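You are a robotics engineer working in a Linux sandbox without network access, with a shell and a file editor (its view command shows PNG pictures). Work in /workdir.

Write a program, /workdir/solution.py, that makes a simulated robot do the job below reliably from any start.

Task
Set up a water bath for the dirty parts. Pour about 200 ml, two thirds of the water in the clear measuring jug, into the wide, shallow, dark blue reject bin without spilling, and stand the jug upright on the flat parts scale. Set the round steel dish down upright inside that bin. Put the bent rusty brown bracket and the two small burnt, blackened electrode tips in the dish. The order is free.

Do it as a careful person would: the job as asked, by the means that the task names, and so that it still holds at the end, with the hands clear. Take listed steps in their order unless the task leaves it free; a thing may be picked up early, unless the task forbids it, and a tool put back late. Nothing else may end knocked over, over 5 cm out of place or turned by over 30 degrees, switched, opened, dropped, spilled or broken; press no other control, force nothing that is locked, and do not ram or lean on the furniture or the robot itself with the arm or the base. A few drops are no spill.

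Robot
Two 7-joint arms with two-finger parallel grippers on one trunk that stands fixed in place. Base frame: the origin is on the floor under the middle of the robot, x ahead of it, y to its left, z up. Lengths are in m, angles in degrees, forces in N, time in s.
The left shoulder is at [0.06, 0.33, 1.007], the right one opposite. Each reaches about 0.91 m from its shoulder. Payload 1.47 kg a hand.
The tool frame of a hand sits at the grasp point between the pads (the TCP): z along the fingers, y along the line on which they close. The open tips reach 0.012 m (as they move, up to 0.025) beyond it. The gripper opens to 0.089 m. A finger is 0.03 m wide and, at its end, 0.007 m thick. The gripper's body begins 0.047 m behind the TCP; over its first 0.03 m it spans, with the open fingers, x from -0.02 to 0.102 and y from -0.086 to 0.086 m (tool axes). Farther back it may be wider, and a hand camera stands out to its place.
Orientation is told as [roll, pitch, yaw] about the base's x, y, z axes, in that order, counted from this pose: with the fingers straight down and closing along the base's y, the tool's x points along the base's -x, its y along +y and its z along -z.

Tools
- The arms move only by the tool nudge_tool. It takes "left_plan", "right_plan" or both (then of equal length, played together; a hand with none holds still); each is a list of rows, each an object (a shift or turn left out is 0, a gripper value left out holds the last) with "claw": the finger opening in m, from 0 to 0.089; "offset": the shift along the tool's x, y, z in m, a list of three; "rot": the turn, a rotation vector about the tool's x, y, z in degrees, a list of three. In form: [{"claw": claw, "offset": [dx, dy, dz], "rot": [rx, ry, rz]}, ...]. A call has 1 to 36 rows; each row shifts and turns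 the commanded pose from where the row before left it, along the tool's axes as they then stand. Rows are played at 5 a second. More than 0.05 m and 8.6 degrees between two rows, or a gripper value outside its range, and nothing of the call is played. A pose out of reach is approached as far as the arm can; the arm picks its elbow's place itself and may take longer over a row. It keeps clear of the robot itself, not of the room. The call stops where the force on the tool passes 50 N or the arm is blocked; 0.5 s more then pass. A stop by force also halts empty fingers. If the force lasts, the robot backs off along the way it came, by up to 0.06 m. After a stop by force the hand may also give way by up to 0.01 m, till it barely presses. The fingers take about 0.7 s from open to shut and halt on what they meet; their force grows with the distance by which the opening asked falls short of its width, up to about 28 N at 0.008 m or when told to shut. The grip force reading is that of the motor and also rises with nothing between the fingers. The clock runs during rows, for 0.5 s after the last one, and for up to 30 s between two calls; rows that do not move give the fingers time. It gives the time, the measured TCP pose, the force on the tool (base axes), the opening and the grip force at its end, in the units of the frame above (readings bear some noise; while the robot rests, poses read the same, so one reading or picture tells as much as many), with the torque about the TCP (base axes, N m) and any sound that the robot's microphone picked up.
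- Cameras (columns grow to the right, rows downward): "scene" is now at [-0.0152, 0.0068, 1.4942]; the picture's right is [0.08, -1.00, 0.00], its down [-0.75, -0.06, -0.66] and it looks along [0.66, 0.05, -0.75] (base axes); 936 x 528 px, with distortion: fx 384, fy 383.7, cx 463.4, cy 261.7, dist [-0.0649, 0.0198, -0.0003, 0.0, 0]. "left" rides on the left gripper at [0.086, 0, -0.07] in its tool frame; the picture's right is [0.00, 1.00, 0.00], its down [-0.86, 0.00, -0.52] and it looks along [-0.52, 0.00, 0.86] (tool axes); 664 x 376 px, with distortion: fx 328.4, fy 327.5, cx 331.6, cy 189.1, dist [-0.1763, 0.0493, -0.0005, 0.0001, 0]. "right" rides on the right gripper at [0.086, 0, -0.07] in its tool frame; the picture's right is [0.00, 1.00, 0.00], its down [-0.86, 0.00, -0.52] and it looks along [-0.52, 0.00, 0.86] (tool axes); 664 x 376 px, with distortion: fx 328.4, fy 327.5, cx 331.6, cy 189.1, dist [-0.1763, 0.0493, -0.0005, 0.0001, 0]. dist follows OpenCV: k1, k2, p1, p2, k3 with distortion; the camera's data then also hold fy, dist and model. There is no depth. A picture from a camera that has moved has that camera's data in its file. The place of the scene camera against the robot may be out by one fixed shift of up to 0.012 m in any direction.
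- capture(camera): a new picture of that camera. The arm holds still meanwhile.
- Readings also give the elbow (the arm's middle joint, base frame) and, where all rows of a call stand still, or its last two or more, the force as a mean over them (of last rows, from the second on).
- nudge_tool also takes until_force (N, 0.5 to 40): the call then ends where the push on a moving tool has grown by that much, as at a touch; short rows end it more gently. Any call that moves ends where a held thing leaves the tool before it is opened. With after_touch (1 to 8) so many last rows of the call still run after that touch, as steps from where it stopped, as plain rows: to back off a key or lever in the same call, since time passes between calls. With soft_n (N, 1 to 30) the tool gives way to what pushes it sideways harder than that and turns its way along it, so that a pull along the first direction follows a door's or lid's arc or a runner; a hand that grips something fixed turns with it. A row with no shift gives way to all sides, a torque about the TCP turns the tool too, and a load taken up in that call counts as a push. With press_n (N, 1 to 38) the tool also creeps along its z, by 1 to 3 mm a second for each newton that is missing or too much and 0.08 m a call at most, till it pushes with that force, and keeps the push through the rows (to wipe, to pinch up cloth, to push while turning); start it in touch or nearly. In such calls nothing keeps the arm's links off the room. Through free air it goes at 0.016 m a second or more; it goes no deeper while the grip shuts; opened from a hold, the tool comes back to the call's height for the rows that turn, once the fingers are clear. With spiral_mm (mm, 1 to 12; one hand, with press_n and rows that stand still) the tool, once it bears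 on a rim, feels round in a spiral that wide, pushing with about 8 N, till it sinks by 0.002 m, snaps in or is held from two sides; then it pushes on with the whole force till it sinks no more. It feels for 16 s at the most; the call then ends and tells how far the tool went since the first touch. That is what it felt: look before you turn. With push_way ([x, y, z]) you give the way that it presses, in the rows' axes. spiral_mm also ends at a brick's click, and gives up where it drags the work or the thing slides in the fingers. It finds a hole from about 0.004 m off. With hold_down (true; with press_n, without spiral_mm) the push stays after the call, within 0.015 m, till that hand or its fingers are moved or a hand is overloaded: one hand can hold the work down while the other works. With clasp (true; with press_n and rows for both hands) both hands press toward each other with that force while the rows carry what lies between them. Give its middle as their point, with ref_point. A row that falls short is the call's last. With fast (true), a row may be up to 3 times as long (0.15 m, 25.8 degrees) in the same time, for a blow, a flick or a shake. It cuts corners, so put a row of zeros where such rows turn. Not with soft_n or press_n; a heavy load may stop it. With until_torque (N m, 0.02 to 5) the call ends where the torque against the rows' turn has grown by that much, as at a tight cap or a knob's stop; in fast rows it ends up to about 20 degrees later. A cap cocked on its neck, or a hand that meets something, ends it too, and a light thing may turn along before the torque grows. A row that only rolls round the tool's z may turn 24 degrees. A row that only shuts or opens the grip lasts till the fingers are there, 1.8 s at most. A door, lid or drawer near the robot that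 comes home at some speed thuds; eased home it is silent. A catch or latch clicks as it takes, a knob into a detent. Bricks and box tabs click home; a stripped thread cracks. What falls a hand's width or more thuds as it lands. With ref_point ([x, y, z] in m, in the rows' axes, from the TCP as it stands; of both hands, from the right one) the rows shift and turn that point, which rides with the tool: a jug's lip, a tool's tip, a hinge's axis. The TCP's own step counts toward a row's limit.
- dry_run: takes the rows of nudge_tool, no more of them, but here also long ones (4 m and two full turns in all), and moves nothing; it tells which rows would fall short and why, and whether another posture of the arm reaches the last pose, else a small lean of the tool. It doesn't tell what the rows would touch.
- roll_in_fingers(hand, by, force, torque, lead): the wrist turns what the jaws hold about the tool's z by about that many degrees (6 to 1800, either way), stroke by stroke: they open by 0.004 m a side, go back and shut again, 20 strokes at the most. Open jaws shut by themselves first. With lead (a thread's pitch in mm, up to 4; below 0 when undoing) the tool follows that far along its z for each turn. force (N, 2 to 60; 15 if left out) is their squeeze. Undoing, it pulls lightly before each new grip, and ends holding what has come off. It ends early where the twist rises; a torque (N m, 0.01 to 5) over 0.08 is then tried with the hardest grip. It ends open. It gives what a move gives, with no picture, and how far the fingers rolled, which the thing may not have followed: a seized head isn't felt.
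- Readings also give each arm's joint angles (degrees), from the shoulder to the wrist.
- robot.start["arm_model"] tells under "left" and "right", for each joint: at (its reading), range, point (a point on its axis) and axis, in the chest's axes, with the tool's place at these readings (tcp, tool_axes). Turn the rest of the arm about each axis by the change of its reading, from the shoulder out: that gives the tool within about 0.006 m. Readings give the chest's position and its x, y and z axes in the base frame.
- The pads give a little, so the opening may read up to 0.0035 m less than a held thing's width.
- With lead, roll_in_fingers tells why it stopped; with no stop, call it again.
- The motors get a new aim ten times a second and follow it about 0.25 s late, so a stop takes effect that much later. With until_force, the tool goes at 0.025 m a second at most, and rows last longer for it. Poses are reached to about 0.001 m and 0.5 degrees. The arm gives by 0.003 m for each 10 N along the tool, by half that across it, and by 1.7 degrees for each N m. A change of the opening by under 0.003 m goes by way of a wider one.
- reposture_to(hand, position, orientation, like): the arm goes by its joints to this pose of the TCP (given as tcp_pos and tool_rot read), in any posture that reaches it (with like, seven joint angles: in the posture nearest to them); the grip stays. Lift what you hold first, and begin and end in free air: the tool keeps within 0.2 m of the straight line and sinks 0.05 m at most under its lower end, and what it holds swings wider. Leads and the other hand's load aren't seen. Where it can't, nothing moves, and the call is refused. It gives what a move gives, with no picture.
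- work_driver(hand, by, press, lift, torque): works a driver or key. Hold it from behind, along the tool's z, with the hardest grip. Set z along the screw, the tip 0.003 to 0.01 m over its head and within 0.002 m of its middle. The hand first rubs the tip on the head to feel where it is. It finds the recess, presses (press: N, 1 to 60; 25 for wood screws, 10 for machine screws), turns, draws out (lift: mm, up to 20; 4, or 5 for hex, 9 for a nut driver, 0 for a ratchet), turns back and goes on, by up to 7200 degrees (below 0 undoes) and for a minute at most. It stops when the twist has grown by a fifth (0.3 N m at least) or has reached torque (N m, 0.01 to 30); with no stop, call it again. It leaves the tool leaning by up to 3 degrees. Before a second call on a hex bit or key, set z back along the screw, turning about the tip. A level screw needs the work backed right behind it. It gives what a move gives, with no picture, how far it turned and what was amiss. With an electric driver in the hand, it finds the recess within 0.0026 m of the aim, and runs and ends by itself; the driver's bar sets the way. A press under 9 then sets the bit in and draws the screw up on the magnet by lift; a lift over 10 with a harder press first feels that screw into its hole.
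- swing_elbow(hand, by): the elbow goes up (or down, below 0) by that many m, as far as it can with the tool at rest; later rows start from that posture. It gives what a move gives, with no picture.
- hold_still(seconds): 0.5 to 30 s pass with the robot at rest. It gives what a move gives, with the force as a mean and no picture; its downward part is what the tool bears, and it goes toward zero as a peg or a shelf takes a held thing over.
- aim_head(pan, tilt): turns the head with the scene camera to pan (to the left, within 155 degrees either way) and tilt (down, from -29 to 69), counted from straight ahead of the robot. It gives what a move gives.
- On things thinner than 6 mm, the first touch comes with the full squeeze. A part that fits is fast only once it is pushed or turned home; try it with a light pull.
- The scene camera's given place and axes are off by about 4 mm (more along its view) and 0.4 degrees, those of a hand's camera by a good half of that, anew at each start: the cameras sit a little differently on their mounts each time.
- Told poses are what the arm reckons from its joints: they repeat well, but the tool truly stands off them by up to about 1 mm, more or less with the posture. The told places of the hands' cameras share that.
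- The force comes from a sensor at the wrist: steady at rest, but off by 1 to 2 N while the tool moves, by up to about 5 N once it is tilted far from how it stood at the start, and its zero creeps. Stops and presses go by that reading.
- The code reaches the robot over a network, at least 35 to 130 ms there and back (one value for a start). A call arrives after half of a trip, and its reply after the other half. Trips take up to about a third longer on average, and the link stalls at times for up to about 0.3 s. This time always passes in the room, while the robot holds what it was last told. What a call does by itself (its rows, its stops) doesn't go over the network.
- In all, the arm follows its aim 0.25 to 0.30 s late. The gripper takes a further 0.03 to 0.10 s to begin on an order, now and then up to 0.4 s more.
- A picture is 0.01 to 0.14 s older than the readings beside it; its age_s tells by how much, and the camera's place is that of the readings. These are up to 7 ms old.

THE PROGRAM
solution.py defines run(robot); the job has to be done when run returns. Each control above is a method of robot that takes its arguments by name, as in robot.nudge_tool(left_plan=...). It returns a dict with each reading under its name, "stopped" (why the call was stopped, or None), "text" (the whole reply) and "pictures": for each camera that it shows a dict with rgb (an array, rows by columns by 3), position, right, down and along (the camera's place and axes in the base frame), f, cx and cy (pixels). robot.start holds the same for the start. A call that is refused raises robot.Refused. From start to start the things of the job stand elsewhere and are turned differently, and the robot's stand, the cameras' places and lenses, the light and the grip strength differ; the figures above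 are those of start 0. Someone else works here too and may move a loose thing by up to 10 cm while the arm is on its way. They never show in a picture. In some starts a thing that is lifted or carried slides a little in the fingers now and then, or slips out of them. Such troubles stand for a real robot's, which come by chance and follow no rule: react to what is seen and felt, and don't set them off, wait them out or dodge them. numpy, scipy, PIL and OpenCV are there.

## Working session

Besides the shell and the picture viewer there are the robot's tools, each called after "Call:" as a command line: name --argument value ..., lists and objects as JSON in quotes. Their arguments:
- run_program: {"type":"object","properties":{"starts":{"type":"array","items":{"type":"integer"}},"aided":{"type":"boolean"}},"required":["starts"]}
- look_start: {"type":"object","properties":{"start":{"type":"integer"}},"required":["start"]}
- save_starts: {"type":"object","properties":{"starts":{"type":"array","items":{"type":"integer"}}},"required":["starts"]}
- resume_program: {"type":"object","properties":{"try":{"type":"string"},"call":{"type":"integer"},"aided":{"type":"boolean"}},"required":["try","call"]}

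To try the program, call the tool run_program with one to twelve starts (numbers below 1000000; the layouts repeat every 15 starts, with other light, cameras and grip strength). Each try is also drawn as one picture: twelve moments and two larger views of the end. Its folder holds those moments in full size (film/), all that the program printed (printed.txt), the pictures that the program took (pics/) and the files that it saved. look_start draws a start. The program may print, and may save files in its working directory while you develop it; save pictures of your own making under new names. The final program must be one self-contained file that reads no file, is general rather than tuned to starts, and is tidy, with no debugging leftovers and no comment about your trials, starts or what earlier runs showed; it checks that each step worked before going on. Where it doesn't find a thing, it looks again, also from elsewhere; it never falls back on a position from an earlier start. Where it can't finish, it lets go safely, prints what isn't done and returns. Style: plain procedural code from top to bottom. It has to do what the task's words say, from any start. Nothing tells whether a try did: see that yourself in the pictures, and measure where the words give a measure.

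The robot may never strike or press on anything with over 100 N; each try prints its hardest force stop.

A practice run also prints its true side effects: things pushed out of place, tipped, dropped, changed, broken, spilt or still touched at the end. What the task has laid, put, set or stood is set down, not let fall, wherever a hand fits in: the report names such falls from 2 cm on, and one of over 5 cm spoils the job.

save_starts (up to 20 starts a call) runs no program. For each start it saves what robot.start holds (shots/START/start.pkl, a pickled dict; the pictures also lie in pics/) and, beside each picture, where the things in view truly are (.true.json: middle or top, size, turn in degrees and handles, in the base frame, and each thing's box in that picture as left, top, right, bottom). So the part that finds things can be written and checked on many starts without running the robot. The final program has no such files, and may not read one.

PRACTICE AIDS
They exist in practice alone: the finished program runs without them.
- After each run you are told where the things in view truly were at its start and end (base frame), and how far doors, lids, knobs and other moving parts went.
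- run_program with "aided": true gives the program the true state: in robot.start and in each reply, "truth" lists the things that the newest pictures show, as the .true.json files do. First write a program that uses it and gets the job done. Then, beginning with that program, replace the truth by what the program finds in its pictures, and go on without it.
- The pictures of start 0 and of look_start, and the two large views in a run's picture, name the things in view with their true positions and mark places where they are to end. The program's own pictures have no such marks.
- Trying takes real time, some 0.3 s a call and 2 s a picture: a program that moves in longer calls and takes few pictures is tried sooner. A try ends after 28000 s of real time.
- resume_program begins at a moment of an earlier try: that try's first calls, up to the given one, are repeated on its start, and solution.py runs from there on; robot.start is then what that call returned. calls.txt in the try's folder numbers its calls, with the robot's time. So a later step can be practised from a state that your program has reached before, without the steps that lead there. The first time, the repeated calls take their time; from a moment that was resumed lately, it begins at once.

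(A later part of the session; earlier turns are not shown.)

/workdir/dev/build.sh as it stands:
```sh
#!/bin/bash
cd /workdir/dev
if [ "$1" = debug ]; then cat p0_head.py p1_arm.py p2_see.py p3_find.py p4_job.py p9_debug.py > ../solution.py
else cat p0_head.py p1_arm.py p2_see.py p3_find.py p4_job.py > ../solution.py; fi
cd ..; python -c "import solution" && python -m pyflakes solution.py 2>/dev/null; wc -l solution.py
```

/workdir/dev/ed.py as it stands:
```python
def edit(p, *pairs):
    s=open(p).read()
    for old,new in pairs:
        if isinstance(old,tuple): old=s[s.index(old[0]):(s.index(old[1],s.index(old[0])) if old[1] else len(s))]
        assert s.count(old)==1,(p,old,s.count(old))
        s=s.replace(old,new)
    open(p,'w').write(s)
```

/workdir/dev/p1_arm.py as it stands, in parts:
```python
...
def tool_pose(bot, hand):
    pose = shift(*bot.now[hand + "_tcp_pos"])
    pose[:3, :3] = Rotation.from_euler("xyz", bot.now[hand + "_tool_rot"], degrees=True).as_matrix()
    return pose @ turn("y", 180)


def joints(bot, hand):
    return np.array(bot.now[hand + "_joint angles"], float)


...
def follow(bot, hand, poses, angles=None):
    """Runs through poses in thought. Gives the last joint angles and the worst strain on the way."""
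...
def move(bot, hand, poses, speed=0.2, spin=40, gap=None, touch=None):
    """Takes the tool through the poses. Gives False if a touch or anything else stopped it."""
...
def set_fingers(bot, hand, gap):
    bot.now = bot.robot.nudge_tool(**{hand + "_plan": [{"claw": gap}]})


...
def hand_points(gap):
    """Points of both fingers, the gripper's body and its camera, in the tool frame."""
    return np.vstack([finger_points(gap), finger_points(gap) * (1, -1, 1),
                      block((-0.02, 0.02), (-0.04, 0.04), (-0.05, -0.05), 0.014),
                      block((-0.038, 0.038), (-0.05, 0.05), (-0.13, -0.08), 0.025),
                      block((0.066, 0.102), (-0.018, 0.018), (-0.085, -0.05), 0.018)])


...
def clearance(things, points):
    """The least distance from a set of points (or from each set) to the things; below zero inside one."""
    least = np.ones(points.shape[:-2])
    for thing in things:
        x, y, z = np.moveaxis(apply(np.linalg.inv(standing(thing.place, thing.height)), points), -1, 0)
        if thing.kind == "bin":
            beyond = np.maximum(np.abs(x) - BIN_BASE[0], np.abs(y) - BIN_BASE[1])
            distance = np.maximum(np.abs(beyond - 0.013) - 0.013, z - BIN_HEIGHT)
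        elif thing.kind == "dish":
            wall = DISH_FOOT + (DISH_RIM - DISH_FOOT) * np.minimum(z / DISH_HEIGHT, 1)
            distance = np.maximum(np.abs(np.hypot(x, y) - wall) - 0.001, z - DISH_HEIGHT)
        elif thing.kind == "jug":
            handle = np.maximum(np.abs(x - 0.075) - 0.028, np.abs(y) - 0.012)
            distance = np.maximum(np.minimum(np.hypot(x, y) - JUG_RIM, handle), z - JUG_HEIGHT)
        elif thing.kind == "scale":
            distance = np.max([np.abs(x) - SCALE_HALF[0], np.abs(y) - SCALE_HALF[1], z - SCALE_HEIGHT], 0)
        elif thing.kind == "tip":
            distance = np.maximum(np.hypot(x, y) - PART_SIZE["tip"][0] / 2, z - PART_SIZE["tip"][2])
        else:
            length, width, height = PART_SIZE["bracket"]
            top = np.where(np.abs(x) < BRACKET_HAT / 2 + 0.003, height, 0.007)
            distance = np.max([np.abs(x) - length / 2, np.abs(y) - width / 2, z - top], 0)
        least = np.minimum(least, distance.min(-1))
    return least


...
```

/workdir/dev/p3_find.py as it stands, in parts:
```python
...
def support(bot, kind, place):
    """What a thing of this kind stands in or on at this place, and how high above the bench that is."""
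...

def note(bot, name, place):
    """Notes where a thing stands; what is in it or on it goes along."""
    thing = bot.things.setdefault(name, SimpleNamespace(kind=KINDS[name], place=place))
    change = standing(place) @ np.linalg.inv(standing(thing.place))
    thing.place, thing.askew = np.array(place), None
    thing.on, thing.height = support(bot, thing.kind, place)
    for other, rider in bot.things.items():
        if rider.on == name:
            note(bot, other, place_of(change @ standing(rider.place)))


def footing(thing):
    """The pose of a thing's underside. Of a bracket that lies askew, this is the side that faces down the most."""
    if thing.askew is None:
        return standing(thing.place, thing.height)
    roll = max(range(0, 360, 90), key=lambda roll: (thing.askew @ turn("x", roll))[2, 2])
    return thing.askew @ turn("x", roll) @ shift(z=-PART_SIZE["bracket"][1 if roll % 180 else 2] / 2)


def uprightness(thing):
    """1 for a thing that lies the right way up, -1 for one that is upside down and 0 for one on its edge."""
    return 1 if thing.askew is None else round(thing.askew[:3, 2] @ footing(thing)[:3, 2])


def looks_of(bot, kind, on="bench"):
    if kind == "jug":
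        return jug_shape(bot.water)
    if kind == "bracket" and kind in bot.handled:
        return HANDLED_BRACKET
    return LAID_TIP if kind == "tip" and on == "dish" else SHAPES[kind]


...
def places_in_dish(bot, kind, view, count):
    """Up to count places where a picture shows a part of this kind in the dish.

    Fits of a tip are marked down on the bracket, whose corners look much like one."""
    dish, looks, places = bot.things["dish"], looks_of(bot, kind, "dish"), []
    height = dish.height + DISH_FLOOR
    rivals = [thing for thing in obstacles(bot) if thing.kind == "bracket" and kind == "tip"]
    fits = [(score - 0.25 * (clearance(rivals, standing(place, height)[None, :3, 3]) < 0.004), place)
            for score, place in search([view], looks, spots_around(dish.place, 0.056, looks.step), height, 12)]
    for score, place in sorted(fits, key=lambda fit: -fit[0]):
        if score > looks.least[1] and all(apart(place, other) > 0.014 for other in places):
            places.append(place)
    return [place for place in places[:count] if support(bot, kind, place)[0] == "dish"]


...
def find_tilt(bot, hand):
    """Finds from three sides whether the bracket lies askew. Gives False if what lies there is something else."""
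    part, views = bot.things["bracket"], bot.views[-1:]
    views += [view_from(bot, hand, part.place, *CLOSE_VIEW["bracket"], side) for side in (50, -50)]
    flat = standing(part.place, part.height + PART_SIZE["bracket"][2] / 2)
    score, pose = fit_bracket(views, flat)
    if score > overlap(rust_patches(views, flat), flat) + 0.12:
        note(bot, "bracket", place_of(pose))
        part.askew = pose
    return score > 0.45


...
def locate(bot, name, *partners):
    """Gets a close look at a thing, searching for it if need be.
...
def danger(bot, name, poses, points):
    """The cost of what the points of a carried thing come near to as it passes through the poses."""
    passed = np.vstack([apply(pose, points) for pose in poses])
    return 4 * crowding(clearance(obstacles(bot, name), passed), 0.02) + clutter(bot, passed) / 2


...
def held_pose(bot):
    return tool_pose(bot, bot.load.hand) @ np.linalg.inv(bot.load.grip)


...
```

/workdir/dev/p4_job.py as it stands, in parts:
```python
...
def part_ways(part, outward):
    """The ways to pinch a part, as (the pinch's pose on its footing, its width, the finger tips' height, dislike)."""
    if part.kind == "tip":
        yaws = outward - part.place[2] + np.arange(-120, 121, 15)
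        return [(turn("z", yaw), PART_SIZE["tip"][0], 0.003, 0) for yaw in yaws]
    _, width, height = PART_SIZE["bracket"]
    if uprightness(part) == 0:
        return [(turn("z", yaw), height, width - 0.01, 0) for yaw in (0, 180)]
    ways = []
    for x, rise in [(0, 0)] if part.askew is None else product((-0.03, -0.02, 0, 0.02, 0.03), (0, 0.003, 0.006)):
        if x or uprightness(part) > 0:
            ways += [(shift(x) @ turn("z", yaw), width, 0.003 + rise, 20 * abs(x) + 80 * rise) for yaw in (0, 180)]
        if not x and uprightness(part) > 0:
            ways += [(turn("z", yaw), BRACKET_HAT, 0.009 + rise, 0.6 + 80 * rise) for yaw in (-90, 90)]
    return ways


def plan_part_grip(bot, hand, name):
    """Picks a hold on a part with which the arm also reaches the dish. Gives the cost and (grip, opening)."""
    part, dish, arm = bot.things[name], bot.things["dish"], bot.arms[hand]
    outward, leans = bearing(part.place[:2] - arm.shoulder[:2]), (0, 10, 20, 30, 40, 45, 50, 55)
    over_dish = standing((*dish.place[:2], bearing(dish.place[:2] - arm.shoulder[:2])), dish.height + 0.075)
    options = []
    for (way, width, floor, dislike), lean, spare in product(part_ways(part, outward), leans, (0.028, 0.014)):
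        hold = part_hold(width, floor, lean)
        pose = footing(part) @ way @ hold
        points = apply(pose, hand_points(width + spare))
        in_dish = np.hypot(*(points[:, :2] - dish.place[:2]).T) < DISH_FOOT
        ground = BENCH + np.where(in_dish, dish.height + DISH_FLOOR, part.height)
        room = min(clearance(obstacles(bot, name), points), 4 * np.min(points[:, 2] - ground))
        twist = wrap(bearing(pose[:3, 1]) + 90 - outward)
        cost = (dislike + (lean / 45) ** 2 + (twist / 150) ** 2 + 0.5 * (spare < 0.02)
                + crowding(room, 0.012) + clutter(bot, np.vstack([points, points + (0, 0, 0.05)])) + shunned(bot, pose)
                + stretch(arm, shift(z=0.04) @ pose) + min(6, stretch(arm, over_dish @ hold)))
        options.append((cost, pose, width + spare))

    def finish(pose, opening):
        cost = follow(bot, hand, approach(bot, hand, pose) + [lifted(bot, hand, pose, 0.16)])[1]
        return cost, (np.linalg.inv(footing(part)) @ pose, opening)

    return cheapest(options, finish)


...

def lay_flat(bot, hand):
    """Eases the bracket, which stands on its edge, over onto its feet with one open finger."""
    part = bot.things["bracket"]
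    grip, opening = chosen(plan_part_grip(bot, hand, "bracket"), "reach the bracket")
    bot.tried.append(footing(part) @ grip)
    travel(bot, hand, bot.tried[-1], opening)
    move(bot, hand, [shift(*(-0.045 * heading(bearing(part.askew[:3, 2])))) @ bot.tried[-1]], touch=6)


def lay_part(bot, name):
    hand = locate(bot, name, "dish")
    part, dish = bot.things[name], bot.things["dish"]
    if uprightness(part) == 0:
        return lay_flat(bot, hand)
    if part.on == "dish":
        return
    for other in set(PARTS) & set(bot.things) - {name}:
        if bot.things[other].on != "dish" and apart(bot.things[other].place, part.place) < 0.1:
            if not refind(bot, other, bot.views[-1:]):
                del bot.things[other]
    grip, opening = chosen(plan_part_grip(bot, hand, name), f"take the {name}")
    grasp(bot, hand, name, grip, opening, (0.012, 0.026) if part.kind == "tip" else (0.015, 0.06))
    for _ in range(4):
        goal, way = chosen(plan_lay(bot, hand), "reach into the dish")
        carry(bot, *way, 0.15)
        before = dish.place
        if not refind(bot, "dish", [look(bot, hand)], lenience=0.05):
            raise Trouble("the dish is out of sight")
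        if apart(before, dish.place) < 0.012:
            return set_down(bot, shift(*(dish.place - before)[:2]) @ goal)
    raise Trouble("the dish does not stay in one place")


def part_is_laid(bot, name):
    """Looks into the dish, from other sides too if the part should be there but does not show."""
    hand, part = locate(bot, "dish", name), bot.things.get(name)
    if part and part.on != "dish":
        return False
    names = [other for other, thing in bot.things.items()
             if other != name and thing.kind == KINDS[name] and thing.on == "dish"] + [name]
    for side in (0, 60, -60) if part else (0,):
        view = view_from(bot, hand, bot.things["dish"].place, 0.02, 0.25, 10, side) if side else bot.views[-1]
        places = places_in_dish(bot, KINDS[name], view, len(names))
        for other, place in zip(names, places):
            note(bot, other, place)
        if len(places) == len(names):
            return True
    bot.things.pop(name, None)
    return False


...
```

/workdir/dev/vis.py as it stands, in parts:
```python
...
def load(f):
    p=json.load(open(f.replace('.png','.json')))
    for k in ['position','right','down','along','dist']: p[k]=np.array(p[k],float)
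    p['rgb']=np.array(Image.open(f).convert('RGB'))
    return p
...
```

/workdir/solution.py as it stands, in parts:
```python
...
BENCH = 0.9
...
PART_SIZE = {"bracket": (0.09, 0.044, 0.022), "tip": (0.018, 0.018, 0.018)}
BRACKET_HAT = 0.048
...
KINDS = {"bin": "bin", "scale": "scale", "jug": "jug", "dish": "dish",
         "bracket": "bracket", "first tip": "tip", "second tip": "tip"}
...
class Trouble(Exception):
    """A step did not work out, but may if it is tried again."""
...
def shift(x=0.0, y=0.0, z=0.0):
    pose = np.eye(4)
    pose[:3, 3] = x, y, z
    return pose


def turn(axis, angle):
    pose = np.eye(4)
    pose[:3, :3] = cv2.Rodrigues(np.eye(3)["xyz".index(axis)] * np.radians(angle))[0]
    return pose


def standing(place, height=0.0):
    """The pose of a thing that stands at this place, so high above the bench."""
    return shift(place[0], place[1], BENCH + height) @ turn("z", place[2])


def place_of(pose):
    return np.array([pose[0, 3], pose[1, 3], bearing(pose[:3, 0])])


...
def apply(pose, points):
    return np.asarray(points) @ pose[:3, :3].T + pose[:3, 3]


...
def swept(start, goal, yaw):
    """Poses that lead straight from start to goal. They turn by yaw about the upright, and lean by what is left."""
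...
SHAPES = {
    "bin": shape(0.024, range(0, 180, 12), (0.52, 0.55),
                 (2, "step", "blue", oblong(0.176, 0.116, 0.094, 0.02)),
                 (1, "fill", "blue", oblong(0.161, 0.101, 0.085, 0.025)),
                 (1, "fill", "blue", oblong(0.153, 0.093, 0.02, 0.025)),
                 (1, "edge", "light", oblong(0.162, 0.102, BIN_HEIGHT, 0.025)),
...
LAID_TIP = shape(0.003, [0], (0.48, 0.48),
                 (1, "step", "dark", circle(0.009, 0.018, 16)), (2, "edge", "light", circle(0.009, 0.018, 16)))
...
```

```bash
cd /workdir; grep "TILT 0\|GRASPED br\|TROUBLE\|shut\|reach the br\|move the" runs/028_start12/trace.txt | cut -c1-150 | head -30;  for s in 8 23 11 10 4; do grep "TILT 0" runs/028_start$s/trace.txt | cut -c1-130; done; grep -A3 "reach the br" runs/028_start12/trace.txt | head -8 | cut -c1-170
```

```text
  51.8    shut 0.048
  51.8    GRASPED bracket tcp [0.83  0.33  0.938] z [ 0.49 -0.05 -0.87] gap 0.048 F [0.1, -0.1, 1.8] q [-1, 43, 1, 72, 4, 36, -8]
  60.9    move the arm was blocked (forearm on something out off [-0.004 -0.002  0.051] tcp [0.813 0.361 1.049] z [ 0.5  -0.83  0.27] gap 0.048 F [0.0
  63.0    move the arm was blocked (forearm on something out off [ 0.014 -0.021  0.013] tcp [0.803 0.382 1.048] z [ 0.5  -0.82  0.27] gap 0.0653 F [-0
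  63.0 !! TROUBLE Trouble('TEST drop')
 132.7    TILT 0.73 [0.688 0.45  0.923] x [0.537 0.843 0.   ] z [ 0.843 -0.537  0.   ] 0.8s
 132.7    plan reach the bracket: cost 3.18
 199.4    TILT 0.48 [0.662 0.47  0.929] x [ 0.839  0.543 -0.016] z [ 0.543 -0.837  0.064] 0.9s
 199.4    plan reach the bracket: cost 1.12
 257.2    TILT 0.49 [0.661 0.47  0.926] x [ 0.844  0.536 -0.034] z [ 0.537 -0.841  0.068] 0.7s
 257.2    plan reach the bracket: cost 3.25
 329.2    TILT 0.61 [0.641 0.501 0.925] x [-0.882 -0.47   0.035] z [ 0.471 -0.882  0.035] 0.7s
 329.2    plan reach the bracket: cost 0.13
 399.7    TILT 0.56 [0.625 0.529 0.926] x [-0.907 -0.421  0.018] z [ 0.421 -0.905  0.059] 0.8s
 399.7    plan reach the bracket: cost 0.04
 415.1    move the force on the tool changed by as much as w off [ 0.011 -0.021  0.002] tcp [0.616 0.551 0.965] z [ 0.02 -0.06 -1.  ] gap 0.0499 F [-0
 458.2    TILT 0.54 [0.625 0.53  0.926] x [ 0.897  0.442 -0.011] z [ 0.442 -0.894  0.077] 0.7s
 458.2    plan reach the bracket: cost 0.45
 522.7    TILT 0.64 [0.61  0.559 0.924] x [ 0.893  0.448 -0.044] z [ 0.45  -0.892  0.04 ] 0.8s
 522.7    plan reach the bracket: cost 0.00
 587.2    TILT 0.73 [0.595 0.588 0.923] x [-0.914 -0.397  0.083] z [ 0.399 -0.917  0.007] 0.8s
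 587.2    plan reach the bracket: cost 0.07
 653.9    TILT 0.71 [0.581 0.618 0.922] x [ 0.936  0.341 -0.087] z [ 0.342 -0.94   0.   ] 0.9s
 653.9    plan reach the bracket: cost 0.09
  88.0    TILT 0.93 [0.671 0.266 0.911] x [0.994 0.    0.111] z [-0.111  0.     0.994] 0.6s
 175.8    TILT 0.93 [0.62  0.254 0.911] x [-0.927  0.36  -0.106] z [-0.101  0.033  0.994] 0.7s
 124.2    TILT 0.93 [0.567 0.341 0.909] x [-0.696  0.707 -0.124] z [-0.122  0.054  0.991] 0.6s
  99.9    TILT 0.90 [0.752 0.334 0.908] x [-0.026  0.996  0.088] z [-0.057 -0.09   0.994] 0.6s
 129.7    TILT 0.90 [0.684 0.168 0.912] x [ 0.852 -0.517  0.087] z [-0.096  0.009  0.995] 0.6s
 120.3    TILT 0.91 [0.737 0.457 0.912] x [ 0.982 -0.108 -0.153] z [ 0.152 -0.02   0.988] 0.8s
 132.7    plan reach the bracket: cost 3.18
 148.0    move  off [ 0.002 -0.001  0.003] tcp [0.688 0.447 0.967] z [ 0.19  0.29 -0.94] gap 0.0506 F [-0.3, -0.3, 5.4] q [-3, 24, -3, 90, -18, 54, 60]
 150.5    move  off [ 0.001 -0.001 -0.001] tcp [0.649 0.471 0.963] z [ 0.19  0.28 -0.94] gap 0.0509 F [2.6, -1.6, 4.0] q [-6, 17, -4, 101, -17, 50, 58]
 157.3    move  off [ 0.001  0.    -0.001] tcp [0.563 0.501 1.095] z [ 0.62  0.21 -0.76] gap 0.089 F [0.1, 0.2, 1.9] q [-18, -16, -1, 131, -1, 25, 1]
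--
 199.4    plan reach the bracket: cost 1.12
 213.1    move  off [ 0.001 -0.     0.001] tcp [0.661 0.472 0.967] z [ 0.02 -0.06 -1.  ] gap 0.0358 F [-0.1, 0.2, 0.2] q [-14, 29, -1, 77, 5, 73, 17]
 215.5    move  off [-0.     0.     0.001] tcp [0.636 0.51  0.967] z [ 0.03 -0.06 -1.  ] gap 0.0358 F [0.2, 0.3, -0.1] q [-17, 26, -2, 82, 5, 72, 12]
```

```bash
cd /workdir/dev; python - <<'E'
from ed import edit
edit('p3_find.py',(('def uprightness','def looks_of'),''),
(('def note(bot','def footing'),'''def note(bot, name, place, askew=None):
    """Notes where a thing stands, and its middle's pose if it lies askew. What is in it or on it goes along."""
    thing = bot.things.setdefault(name, SimpleNamespace(kind=KINDS[name], place=place))
    change = standing(place) @ np.linalg.inv(standing(thing.place))
    thing.place, thing.askew = np.array(place), askew
    thing.on, thing.height = support(bot, thing.kind, place)
    for other, rider in bot.things.items():
        if rider.on == name:
            askew = None if rider.askew is None else change @ rider.askew
            note(bot, other, place_of(change @ standing(rider.place)), askew)


'''),('''        note(bot, "bracket", place_of(pose))
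        part.askew = pose
''','''        note(bot, "bracket", place_of(pose), pose)
'''),
('''    dish, looks, places = bot.things["dish"], looks_of(bot, kind, "dish"), []
''','''    dish, looks, places = bot.things["dish"], LAID_TIP if kind == "tip" else SHAPES[kind], []
'''))
edit('p4_job.py',(('def lay_flat','def lay_part'),''),('''    if uprightness(part) == 0:
        return lay_flat(bot, hand)
''',''),(('''    _, width, height = PART_SIZE["bracket"]
    if uprightness''','def plan_part_grip'),'''    upright = 1 if part.askew is None else round(part.askew[:3, 2] @ footing(part)[:3, 2])
    width, ways = PART_SIZE["bracket"][1 if upright else 2], []
    for x, rise in [(0, 0)] if part.askew is None else product((-0.03, -0.02, 0, 0.02, 0.03), (0, 0.003, 0.006)):
        if x or upright > 0:
            ways += [(shift(x) @ turn("z", yaw), width, 0.003 + rise, 20 * abs(x) + 80 * rise) for yaw in (0, 180)]
        if not x and upright > 0:
            ways += [(turn("z", yaw), BRACKET_HAT, 0.009 + rise, 0.6 + 80 * rise) for yaw in (-90, 90)]
    return ways


'''),('''    bot.things.pop(name, None)
    return False
''','''    if part and name == "bracket":
        locate(bot, name)
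        return bot.things[name].on == "dish"
    bot.things.pop(name, None)
    return False
'''))
edit('p1_arm.py',('''            top = np.where(np.abs(x) < BRACKET_HAT / 2 + 0.003, height, 0.007)
''','''            top = np.where(np.abs(x) < BRACKET_HAT / 2 + 0.003, height, 0.007) if thing.askew is None else width
'''))
E
cat > p9_test2.py <<'E'

# ---- TEST: skip the jug, and put the bracket on its edge once
_plan_lay, _done = plan_lay, []
def plan_lay(bot, hand):
    if bot.load.name == "bracket" and not _done:
        _done.append(1)
        held, best = held_pose(bot), (99, None)
        for yaw, roll, dx in product(range(-90, 91, 30), (-80, 80), (0.0, -0.04)):
            up = shift(dx, 0, 0.13) @ held
            way = [shift(z=0.06) @ held, up, *swept(up, up @ turn("z", yaw) @ turn("x", roll), yaw)]
            pts = apply(way[-1] @ bot.load.grip, hand_points(0.065))
            way.append(shift(z=max(BENCH + 0.008 - pts[:, 2].min(), BENCH + 0.028 - way[-1][2, 3])) @ way[-1])
            way = [pose @ bot.load.grip for pose in way]
            c = follow(bot, hand, way, joints(bot, hand))[1] + danger(bot, "bracket", way[-2:], hand_points(0.065)) + 30 * (way[-1][2, 3] - BENCH)
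            if c < best[0]: best = c, way
        move(bot, hand, best[1], touch=8)
        set_fingers(bot, hand, 0.065)
        move(bot, hand, [tool_pose(bot, hand) @ shift(z=-0.05)])
        raise Trouble("TEST drop")
    return _plan_lay(bot, hand)
def jug_is_served(bot): return True
E
./build.sh debug; cat p9_test2.py >> ../solution.py; grep -n "def part_is_laid" -A22 p4_job.py; grep -n "^7[0-9] \|^3[0-9] \|^4[0-9] " ../runs/027_start8/calls.txt | head -40 | tr '\n' ';'
```

```text
1625 solution.py
283:def part_is_laid(bot, name):
284-    """Looks into the dish, from other sides too if the part should be there but does not show."""
285-    hand, part = locate(bot, "dish", name), bot.things.get(name)
286-    if part and part.on != "dish":
287-        return False
288-    names = [other for other, thing in bot.things.items()
289-             if other != name and thing.kind == KINDS[name] and thing.on == "dish"] + [name]
290-    for side in (0, 60, -60) if part else (0,):
291-        view = view_from(bot, hand, bot.things["dish"].place, 0.02, 0.25, 10, side) if side else bot.views[-1]
292-        places = places_in_dish(bot, KINDS[name], view, len(names))
293-        for other, place in zip(names, places):
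294-            note(bot, other, place)
295-        if len(places) == len(names):
296-            return True
297-    if part and name == "bracket":
298-        locate(bot, name)
299-        return bot.things[name].on == "dish"
300-    bot.things.pop(name, None)
301-    return False
302-
303-
304-# ---------------------------------------------------------------- the dish
305-
30:30 76.8 s nudge_tool;31:31 77.8 s nudge_tool;32:32 79.8 s nudge_tool;33:33 82.0 s nudge_tool;34:34 83.9 s reposture_to;35:35 85.1 s nudge_tool;36:36 85.2 s capture;37:37 86.8 s nudge_tool;38:38 88.5 s reposture_to;39:39 89.7 s nudge_tool;40:40 91.7 s nudge_tool;41:41 91.8 s capture;42:42 93.6 s nudge_tool;43:43 95.2 s reposture_to;44:44 97.0 s reposture_to;45:45 98.2 s nudge_tool;46:46 100.9 s nudge_tool;47:47 101.0 s capture;48:48 103.0 s nudge_tool;49:49 105.6 s reposture_to;70:70 146.6 s nudge_tool;71:71 146.7 s capture;72:72 148.3 s nudge_tool;73:73 150.9 s reposture_to;74:74 152.2 s nudge_tool;75:75 154.7 s nudge_tool;76:76 154.8 s capture;77:77 156.8 s nudge_tool;78:78 159.5 s reposture_to;79:79 162.1 s reposture_to;
```

```bash
cd /workdir/dev; cat > p9_test3.py <<'E'

# ---- TEST: skip the jug; the bracket counts as handled
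_survey = survey
def survey(bot):
    bot.handled.add("bracket"); _survey(bot)
def jug_is_served(bot): return True
E
./build.sh debug; cat p9_test3.py >> ../solution.py; grep -n "TROUBLE\|look #6" ../runs/028_start12/trace.txt | head -3 | cut -c1-100; sed -n 24,40p ../runs/028_start12/calls.txt | tr '\n' ';'; grep -n "look #6" ../runs/027_start12/trace.txt | head -3 | cut -c1-100; sed -n 24,40p ../runs/027_start12/calls.txt | tr '\n' ';'
```

```text
1625 solution.py
29:  63.0 !! TROUBLE Trouble('TEST drop')
32:  85.7 look #6 left view_from<close_in
224: 675.7 look #60 left view_from<close_in
24 46.5 s capture;25 50.0 s nudge_tool;26 51.8 s nudge_tool;27 60.9 s nudge_tool;28 61.9 s nudge_tool;29 63.0 s nudge_tool;30 64.7 s hold_still;31 71.5 s nudge_tool;32 74.9 s nudge_tool;33 76.0 s nudge_tool;34 78.0 s nudge_tool;35 80.9 s nudge_tool;36 82.7 s reposture_to;37 83.9 s nudge_tool;38 85.7 s nudge_tool;39 85.8 s capture;40 87.6 s nudge_tool;31:  89.2 look #6 left view_from<close_in
24 49.5 s capture;25 53.2 s nudge_tool;26 55.0 s nudge_tool;27 64.3 s nudge_tool;28 65.3 s nudge_tool;29 66.3 s nudge_tool;30 68.0 s hold_still;31 74.4 s nudge_tool;32 77.5 s nudge_tool;33 78.5 s nudge_tool;34 81.4 s nudge_tool;35 83.6 s nudge_tool;36 86.2 s reposture_to;37 88.2 s nudge_tool;38 89.2 s nudge_tool;39 89.4 s capture;40 91.2 s nudge_tool;
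```

Call:
resume_program --try "027_start8" --call 35 --aided true

```text
start 8: the program ran to its end; ended at 473 s after 213 calls; force stops 0; side effects: none; picture: runs/029_start8/film.png
truly, at the start (base frame, m): measuring jug middle [0.597, -0.309, 0.972], turned 31.0 degrees; blue reject bin middle [0.539, -0.022, 0.95], turned 180.0 degrees; parts scale pan top [0.556, -0.53, 0.918], turned 90.0 degrees; steel parts dish middle [0.414, 0.253, 0.921], turned -109.0 degrees; reject bin top [0.539, -0.022, 0.904], turned 180.0 degrees; bent rusty bracket middle [0.685, 0.325, 0.911], turned 10.0 degrees; burnt electrode tip middle [0.495, 0.455, 0.909], turned 146.0 degrees; burnt electrode tip middle [0.73, 0.498, 0.909], turned 95.0 degrees
truly, at the end (base frame, m): measuring jug middle [0.597, -0.309, 0.972], turned 31.0 degrees; blue reject bin middle [0.539, -0.022, 0.95], turned 180.0 degrees; parts scale pan top [0.556, -0.53, 0.918], turned 90.0 degrees; steel parts dish middle [0.546, -0.048, 0.925], turned -14.0 degrees; reject bin top [0.539, -0.022, 0.904], turned 180.0 degrees; bent rusty bracket middle [0.534, -0.063, 0.94], turned 148.0 degrees; burnt electrode tip middle [0.542, -0.018, 0.927], turned -148.0 degrees; burnt electrode tip middle [0.579, -0.024, 0.927], turned -108.0 degrees
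truly, parts that move: parts scale tare button slides from 0 (shut) to 2 (open) mm: -0 at the start, -0 to -0 on the way, -0 at the end
The water bath is set up.
clock 473.1 pictures 41 water 300
```

Call:
resume_program --try "027_start12" --call 35 --aided true

```text
start 12: the program ran to its end; ended at 436 s after 208 calls; force stops 0; side effects: none; picture: runs/030_start12/film.png
truly, at the start (base frame, m): measuring jug middle [0.565, -0.055, 0.972], turned 2.0 degrees; blue reject bin middle [0.579, 0.231, 0.95], turned -176.0 degrees; parts scale pan top [0.642, -0.259, 0.918], turned 90.0 degrees; steel parts dish middle [0.63, 0.521, 0.921], turned 90.0 degrees; reject bin top [0.579, 0.231, 0.904], turned -176.0 degrees; bent rusty bracket middle [0.835, 0.328, 0.911], turned -95.0 degrees; burnt electrode tip middle [0.57, 0.697, 0.909], turned 150.0 degrees; burnt electrode tip middle [0.513, 0.542, 0.909], turned -65.0 degrees
truly, at the end (base frame, m): measuring jug middle [0.565, -0.055, 0.972], turned 2.0 degrees; blue reject bin middle [0.579, 0.231, 0.95], turned -176.0 degrees; parts scale pan top [0.642, -0.259, 0.918], turned 90.0 degrees; steel parts dish middle [0.585, 0.206, 0.925], turned 97.0 degrees; reject bin top [0.579, 0.231, 0.904], turned -176.0 degrees; bent rusty bracket middle [0.581, 0.195, 0.929], turned -178.0 degrees; burnt electrode tip middle [0.603, 0.235, 0.927], turned -168.0 degrees; burnt electrode tip middle [0.568, 0.235, 0.927], turned 26.0 degrees
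Trouble: the fingers got no hold of the bracket.
The water bath is set up.
clock 436.0 pictures 39 water 300
```

Call:
resume_program --try "028_start12" --call 35 --aided true

```text
start 12: the program ran to its end; ended at 1667 s after 975 calls; force stops 0; side effects: none; picture: runs/031_start12/film.png
truly, at the start (base frame, m): measuring jug middle [0.565, -0.055, 0.972], turned 2.0 degrees; blue reject bin middle [0.579, 0.231, 0.95], turned -176.0 degrees; parts scale pan top [0.642, -0.259, 0.918], turned 90.0 degrees; steel parts dish middle [0.63, 0.521, 0.921], turned 90.0 degrees; reject bin top [0.579, 0.231, 0.904], turned -176.0 degrees; bent rusty bracket middle [0.835, 0.328, 0.911], turned -95.0 degrees; burnt electrode tip middle [0.57, 0.697, 0.909], turned 150.0 degrees; burnt electrode tip middle [0.513, 0.542, 0.909], turned -65.0 degrees
truly, at the end (base frame, m): measuring jug middle [0.565, -0.055, 0.972], turned 2.0 degrees; blue reject bin middle [0.579, 0.231, 0.95], turned -176.0 degrees; parts scale pan top [0.642, -0.259, 0.918], turned 90.0 degrees; steel parts dish middle [0.587, 0.205, 0.925], turned 100.0 degrees; reject bin top [0.579, 0.231, 0.904], turned -176.0 degrees; bent rusty bracket middle [0.582, 0.194, 0.94], turned -20.0 degrees; burnt electrode tip middle [0.572, 0.202, 0.927], turned 163.0 degrees; burnt electrode tip middle [0.607, 0.227, 0.927], turned -51.0 degrees
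truly, parts that move: parts scale tare button slides from 0 (shut) to 2 (open) mm: -0 at the start, -0 to -0 on the way, -0 at the end
Trouble: the fingers got no hold of the bracket.
Trouble: the fingers got no hold of the bracket.
Trouble: the fingers got no hold of the bracket.
Trouble: the fingers got no hold of the bracket.
Trouble: the fingers got no hold of the bracket.
Trouble: the fingers got no hold of the first tip.
Trouble: the bracket is nowhere to be seen.
Not done: put the bracket in the dish.
clock 1666.8 pictures 180 water 300
```

```bash
cd /workdir; grep "TILT 0\|TILT -\|GRASPED br\|TROUBLE\|shut\|take the br\|move the\|in dish br\|==" runs/031_start12/trace.txt | cut -c1-150 | head -60; echo; grep "TILT 0\|GRASPED br\|TROUBLE\|shut\|take the br\|move the\|refind br" runs/030_start12/trace.txt | cut -c1-150 | head -16
```

```text
  91.5 == survey () True
  91.5 == serve_jug () True
 159.2    TILT 0.63 [0.688 0.449 0.923] x [0.607 0.794 0.   ] z [ 0.794 -0.607  0.   ] 0.8s
 159.2    plan take the bracket: cost 3.72
 175.7    move the force on the tool changed by as much as w off [-0.     0.     0.037] tcp [0.7   0.465 0.969] z [ 0.1   0.13 -0.99] gap 0.0355 F [-0
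 176.7 !! TROUBLE Trouble('the fingers got no hold of the bracket')
 254.3    TILT 0.67 [0.688 0.451 0.924] x [-0.529 -0.849 -0.016] z [ 0.849 -0.529 -0.007] 0.8s
 254.3    plan take the bracket: cost 6.01
 271.9    move the force on the tool changed by as much as w off [0.001 0.001 0.018] tcp [0.699 0.467 0.951] z [ 0.1   0.16 -0.98] gap 0.0496 F [-0.2,
 273.3 !! TROUBLE Trouble('the fingers got no hold of the bracket')
 389.2    TILT 0.68 [0.688 0.449 0.924] x [0.574 0.819 0.   ] z [ 0.819 -0.574  0.   ] 0.8s
 389.2    plan take the bracket: cost 6.79
 404.6    move the force on the tool changed by as much as w off [ 0.001 -0.     0.028] tcp [0.678 0.434 0.967] z [-0.1  -0.14 -0.98] gap 0.0496 F [-0
 405.9 !! TROUBLE Trouble('the fingers got no hold of the bracket')
 488.0    TILT 0.62 [0.689 0.449 0.923] x [0.591 0.806 0.   ] z [ 0.806 -0.591  0.   ] 0.7s
 488.0    plan take the bracket: cost 7.56
 504.6    move the force on the tool changed by as much as w off [ 0.    -0.     0.037] tcp [0.7   0.464 0.969] z [ 0.1   0.14 -0.98] gap 0.0365 F [-0
 505.6 !! TROUBLE Trouble('the fingers got no hold of the bracket')
 587.4    TILT 0.66 [0.688 0.451 0.924] x [-0.554 -0.832 -0.021] z [ 0.832 -0.554 -0.021] 0.8s
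 587.4    plan take the bracket: cost 9.49
 603.2    move the force on the tool changed by as much as w off [-0.    -0.     0.034] tcp [0.677 0.434 0.964] z [-0.01  0.03 -1.  ] gap 0.0499 F [-0
 604.5 !! TROUBLE Trouble('the fingers got no hold of the bracket')
 610.7 == lay_part ('bracket',) False
 640.0    shut 0.0
 642.9 !! TROUBLE Trouble('the fingers got no hold of the first tip')
 677.5    shut 0.0176
 685.2    move the force on the tool changed by as much as w off [-0.001  0.     0.008] tcp [0.65  0.537 0.945] z [ 0.26 -0.23 -0.94] gap 0.0176 F [-0
 695.0 == lay_part ('first tip',) True
 726.2    shut 0.0176
 733.9    move the force on the tool changed by as much as w off [0.001 0.    0.008] tcp [0.61  0.519 0.941] z [ 0. -0. -1.] gap 0.0176 F [-0.3, 0.3, 
 743.5 == lay_part ('second tip',) True
 773.0    shut 0.0051
 790.1    move the force on the tool changed by as much as w off [0.    0.    0.009] tcp [0.588 0.278 0.947] z [ 0.47 -0.34 -0.81] gap 0.0051 F [0.1, 
 799.5 == place_dish () True
 799.5 == serve_jug () True
 830.1    TILT 0.77 [0.688 0.45  0.924] x [-0.536 -0.844  0.021] z [ 0.844 -0.537 -0.   ] 0.7s
 830.1    plan take the bracket: cost 6.70
 849.1    shut 0.0221
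 849.1    GRASPED bracket tcp [0.698 0.466 0.933] z [ 0.08  0.13 -0.99] gap 0.0221 F [0.1, 0.3, 0.3] q [-9, 33, -1, 79, -6, 62, 50]
 860.4    move the force on the tool changed by as much as w off [-0.   -0.    0.01] tcp [0.601 0.188 0.951] z [ 0.16 -0.05 -0.99] gap 0.0221 F [-0.1,
 869.7    in dish bracket 0/1 [] 0.09 0.05 0.05 0.01 0.0s
 878.3    in dish bracket 0/1 [] 0.12 0.12 0.04 0.03 0.0s
 889.3    in dish bracket 0/1 [] 0.22 0.22 0.21 0.21 0.0s
 925.4    TILT 0.31 [0.584 0.201 0.947] x [-0.89   0.448 -0.084] z [-0.363 -0.807 -0.466] 0.7s
 964.1    TILT 0.30 [0.585 0.2   0.951] x [-0.883  0.42  -0.21 ] z [-0.289 -0.839 -0.46 ] 0.7s
1010.7    TILT 0.30 [0.585 0.201 0.95 ] x [-0.889  0.418 -0.188] z [-0.295 -0.835 -0.465] 0.8s
1066.1    TILT 0.31 [0.582 0.199 0.949] x [ 0.889 -0.454  0.057] z [-0.396 -0.825 -0.402] 0.8s
1111.7    TILT 0.30 [0.584 0.199 0.945] x [ 0.902 -0.431  0.036] z [-0.38  -0.83  -0.408] 0.8s
1151.1    TILT 0.30 [0.585 0.201 0.944] x [-0.881  0.462 -0.099] z [-0.384 -0.823 -0.42 ] 0.7s
1472.2    TILT 0.31 [0.586 0.201 0.948] x [-0.877  0.437 -0.2  ] z [-0.308 -0.831 -0.464] 0.7s
1525.3    TILT 0.30 [0.585 0.2   0.943] x [-0.896  0.443 -0.046] z [-0.394 -0.837 -0.381] 0.7s
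1569.7    TILT 0.29 [0.585 0.201 0.946] x [-0.885  0.455 -0.095] z [-0.364 -0.806 -0.466] 0.8s
1609.7    TILT 0.31 [0.583 0.199 0.946] x [-0.902  0.431 -0.013] z [-0.4   -0.848 -0.348] 0.9s
1641.0 !! TROUBLE Missing('the bracket is nowhere to be seen')
1641.0 == lay_part ('bracket',) False
1650.5 == lay_part ('first tip',) True
1655.8 == lay_part ('second tip',) True
1660.9 == place_dish () True
1666.8 == park ('left',) True
1666.8 == park ('right',) True

 114.7    refind bracket False [ 0.521  0.692 42.5  ] on bench err 435mm yaw 60 TILT 180 | 0.00@139 0.00@146 -0.06@139 -0.08@137 0.0s
 124.5    refind bracket False [ 0.521  0.692 42.5  ] on bench err 435mm yaw 60 TILT 180 | 0.00@143 0.00@136 -0.04@137 -0.08@132 0.0s
 134.0    refind bracket True [  0.766   0.328 163.75 ] on bench err 7mm yaw 1 TILT 180 | 0.72@0 0.72@0 0.61@12 0.61@12 0.1s
 155.2    TILT 0.97 [0.759 0.329 0.91 ] x [-0.946  0.298 -0.129] z [ 0.13  -0.017 -0.991] 0.7s
 155.2    plan take the bracket: cost 0.46
 167.6    refind bracket True [  0.759   0.329 162.516] on bench err 1mm yaw -0 TILT 180 | 0.72@7 0.72@7 0.61@18 0.61@18 0.0s
 171.1    move the force on the tool changed by as much as w off [ 0.    -0.     0.011] tcp [0.775 0.324 0.941] z [ 0.29 -0.07 -0.95] gap 0.072 F [-0.
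 172.8 !! TROUBLE Trouble('the fingers got no hold of the bracket')
 185.8    refind bracket True [  0.817   0.348 167.5  ] on bench err 12mm yaw 4 TILT 180 | 0.67@0 0.67@0 0.62@3 0.56@23 0.0s
 192.3    refind bracket True [  0.813   0.349 163.75 ] on bench err 8mm yaw 1 TILT 180 | 0.72@0 0.72@0 0.70@9 0.61@11 0.1s
 213.7    TILT 0.97 [0.806 0.35  0.91 ] x [-0.956  0.279 -0.087] z [ 0.084 -0.024 -0.996] 0.6s
 213.7    plan take the bracket: cost 0.61
 225.9    refind bracket True [  0.806   0.35  163.75 ] on bench err 1mm yaw 1 TILT 180 | 0.72@7 0.72@7 0.70@1 0.61@19 0.0s
 231.4    shut 0.0442
 231.4    GRASPED bracket tcp [0.783 0.357 0.928] z [ 0.41 -0.12 -0.91] gap 0.0442 F [-0.3, 0.1, 3.3] q [-5, 36, 2, 81, 12, 40, -28]
 240.3    move the force on the tool changed by as much as w off [0.    0.001 0.004] tcp [0.585 0.516 0.952] z [ 0.17 -0.05 -0.98] gap 0.0442 F [-0.3,
```

```bash
cd /workdir/dev; ./build.sh debug
```

```text
1625 solution.py
```

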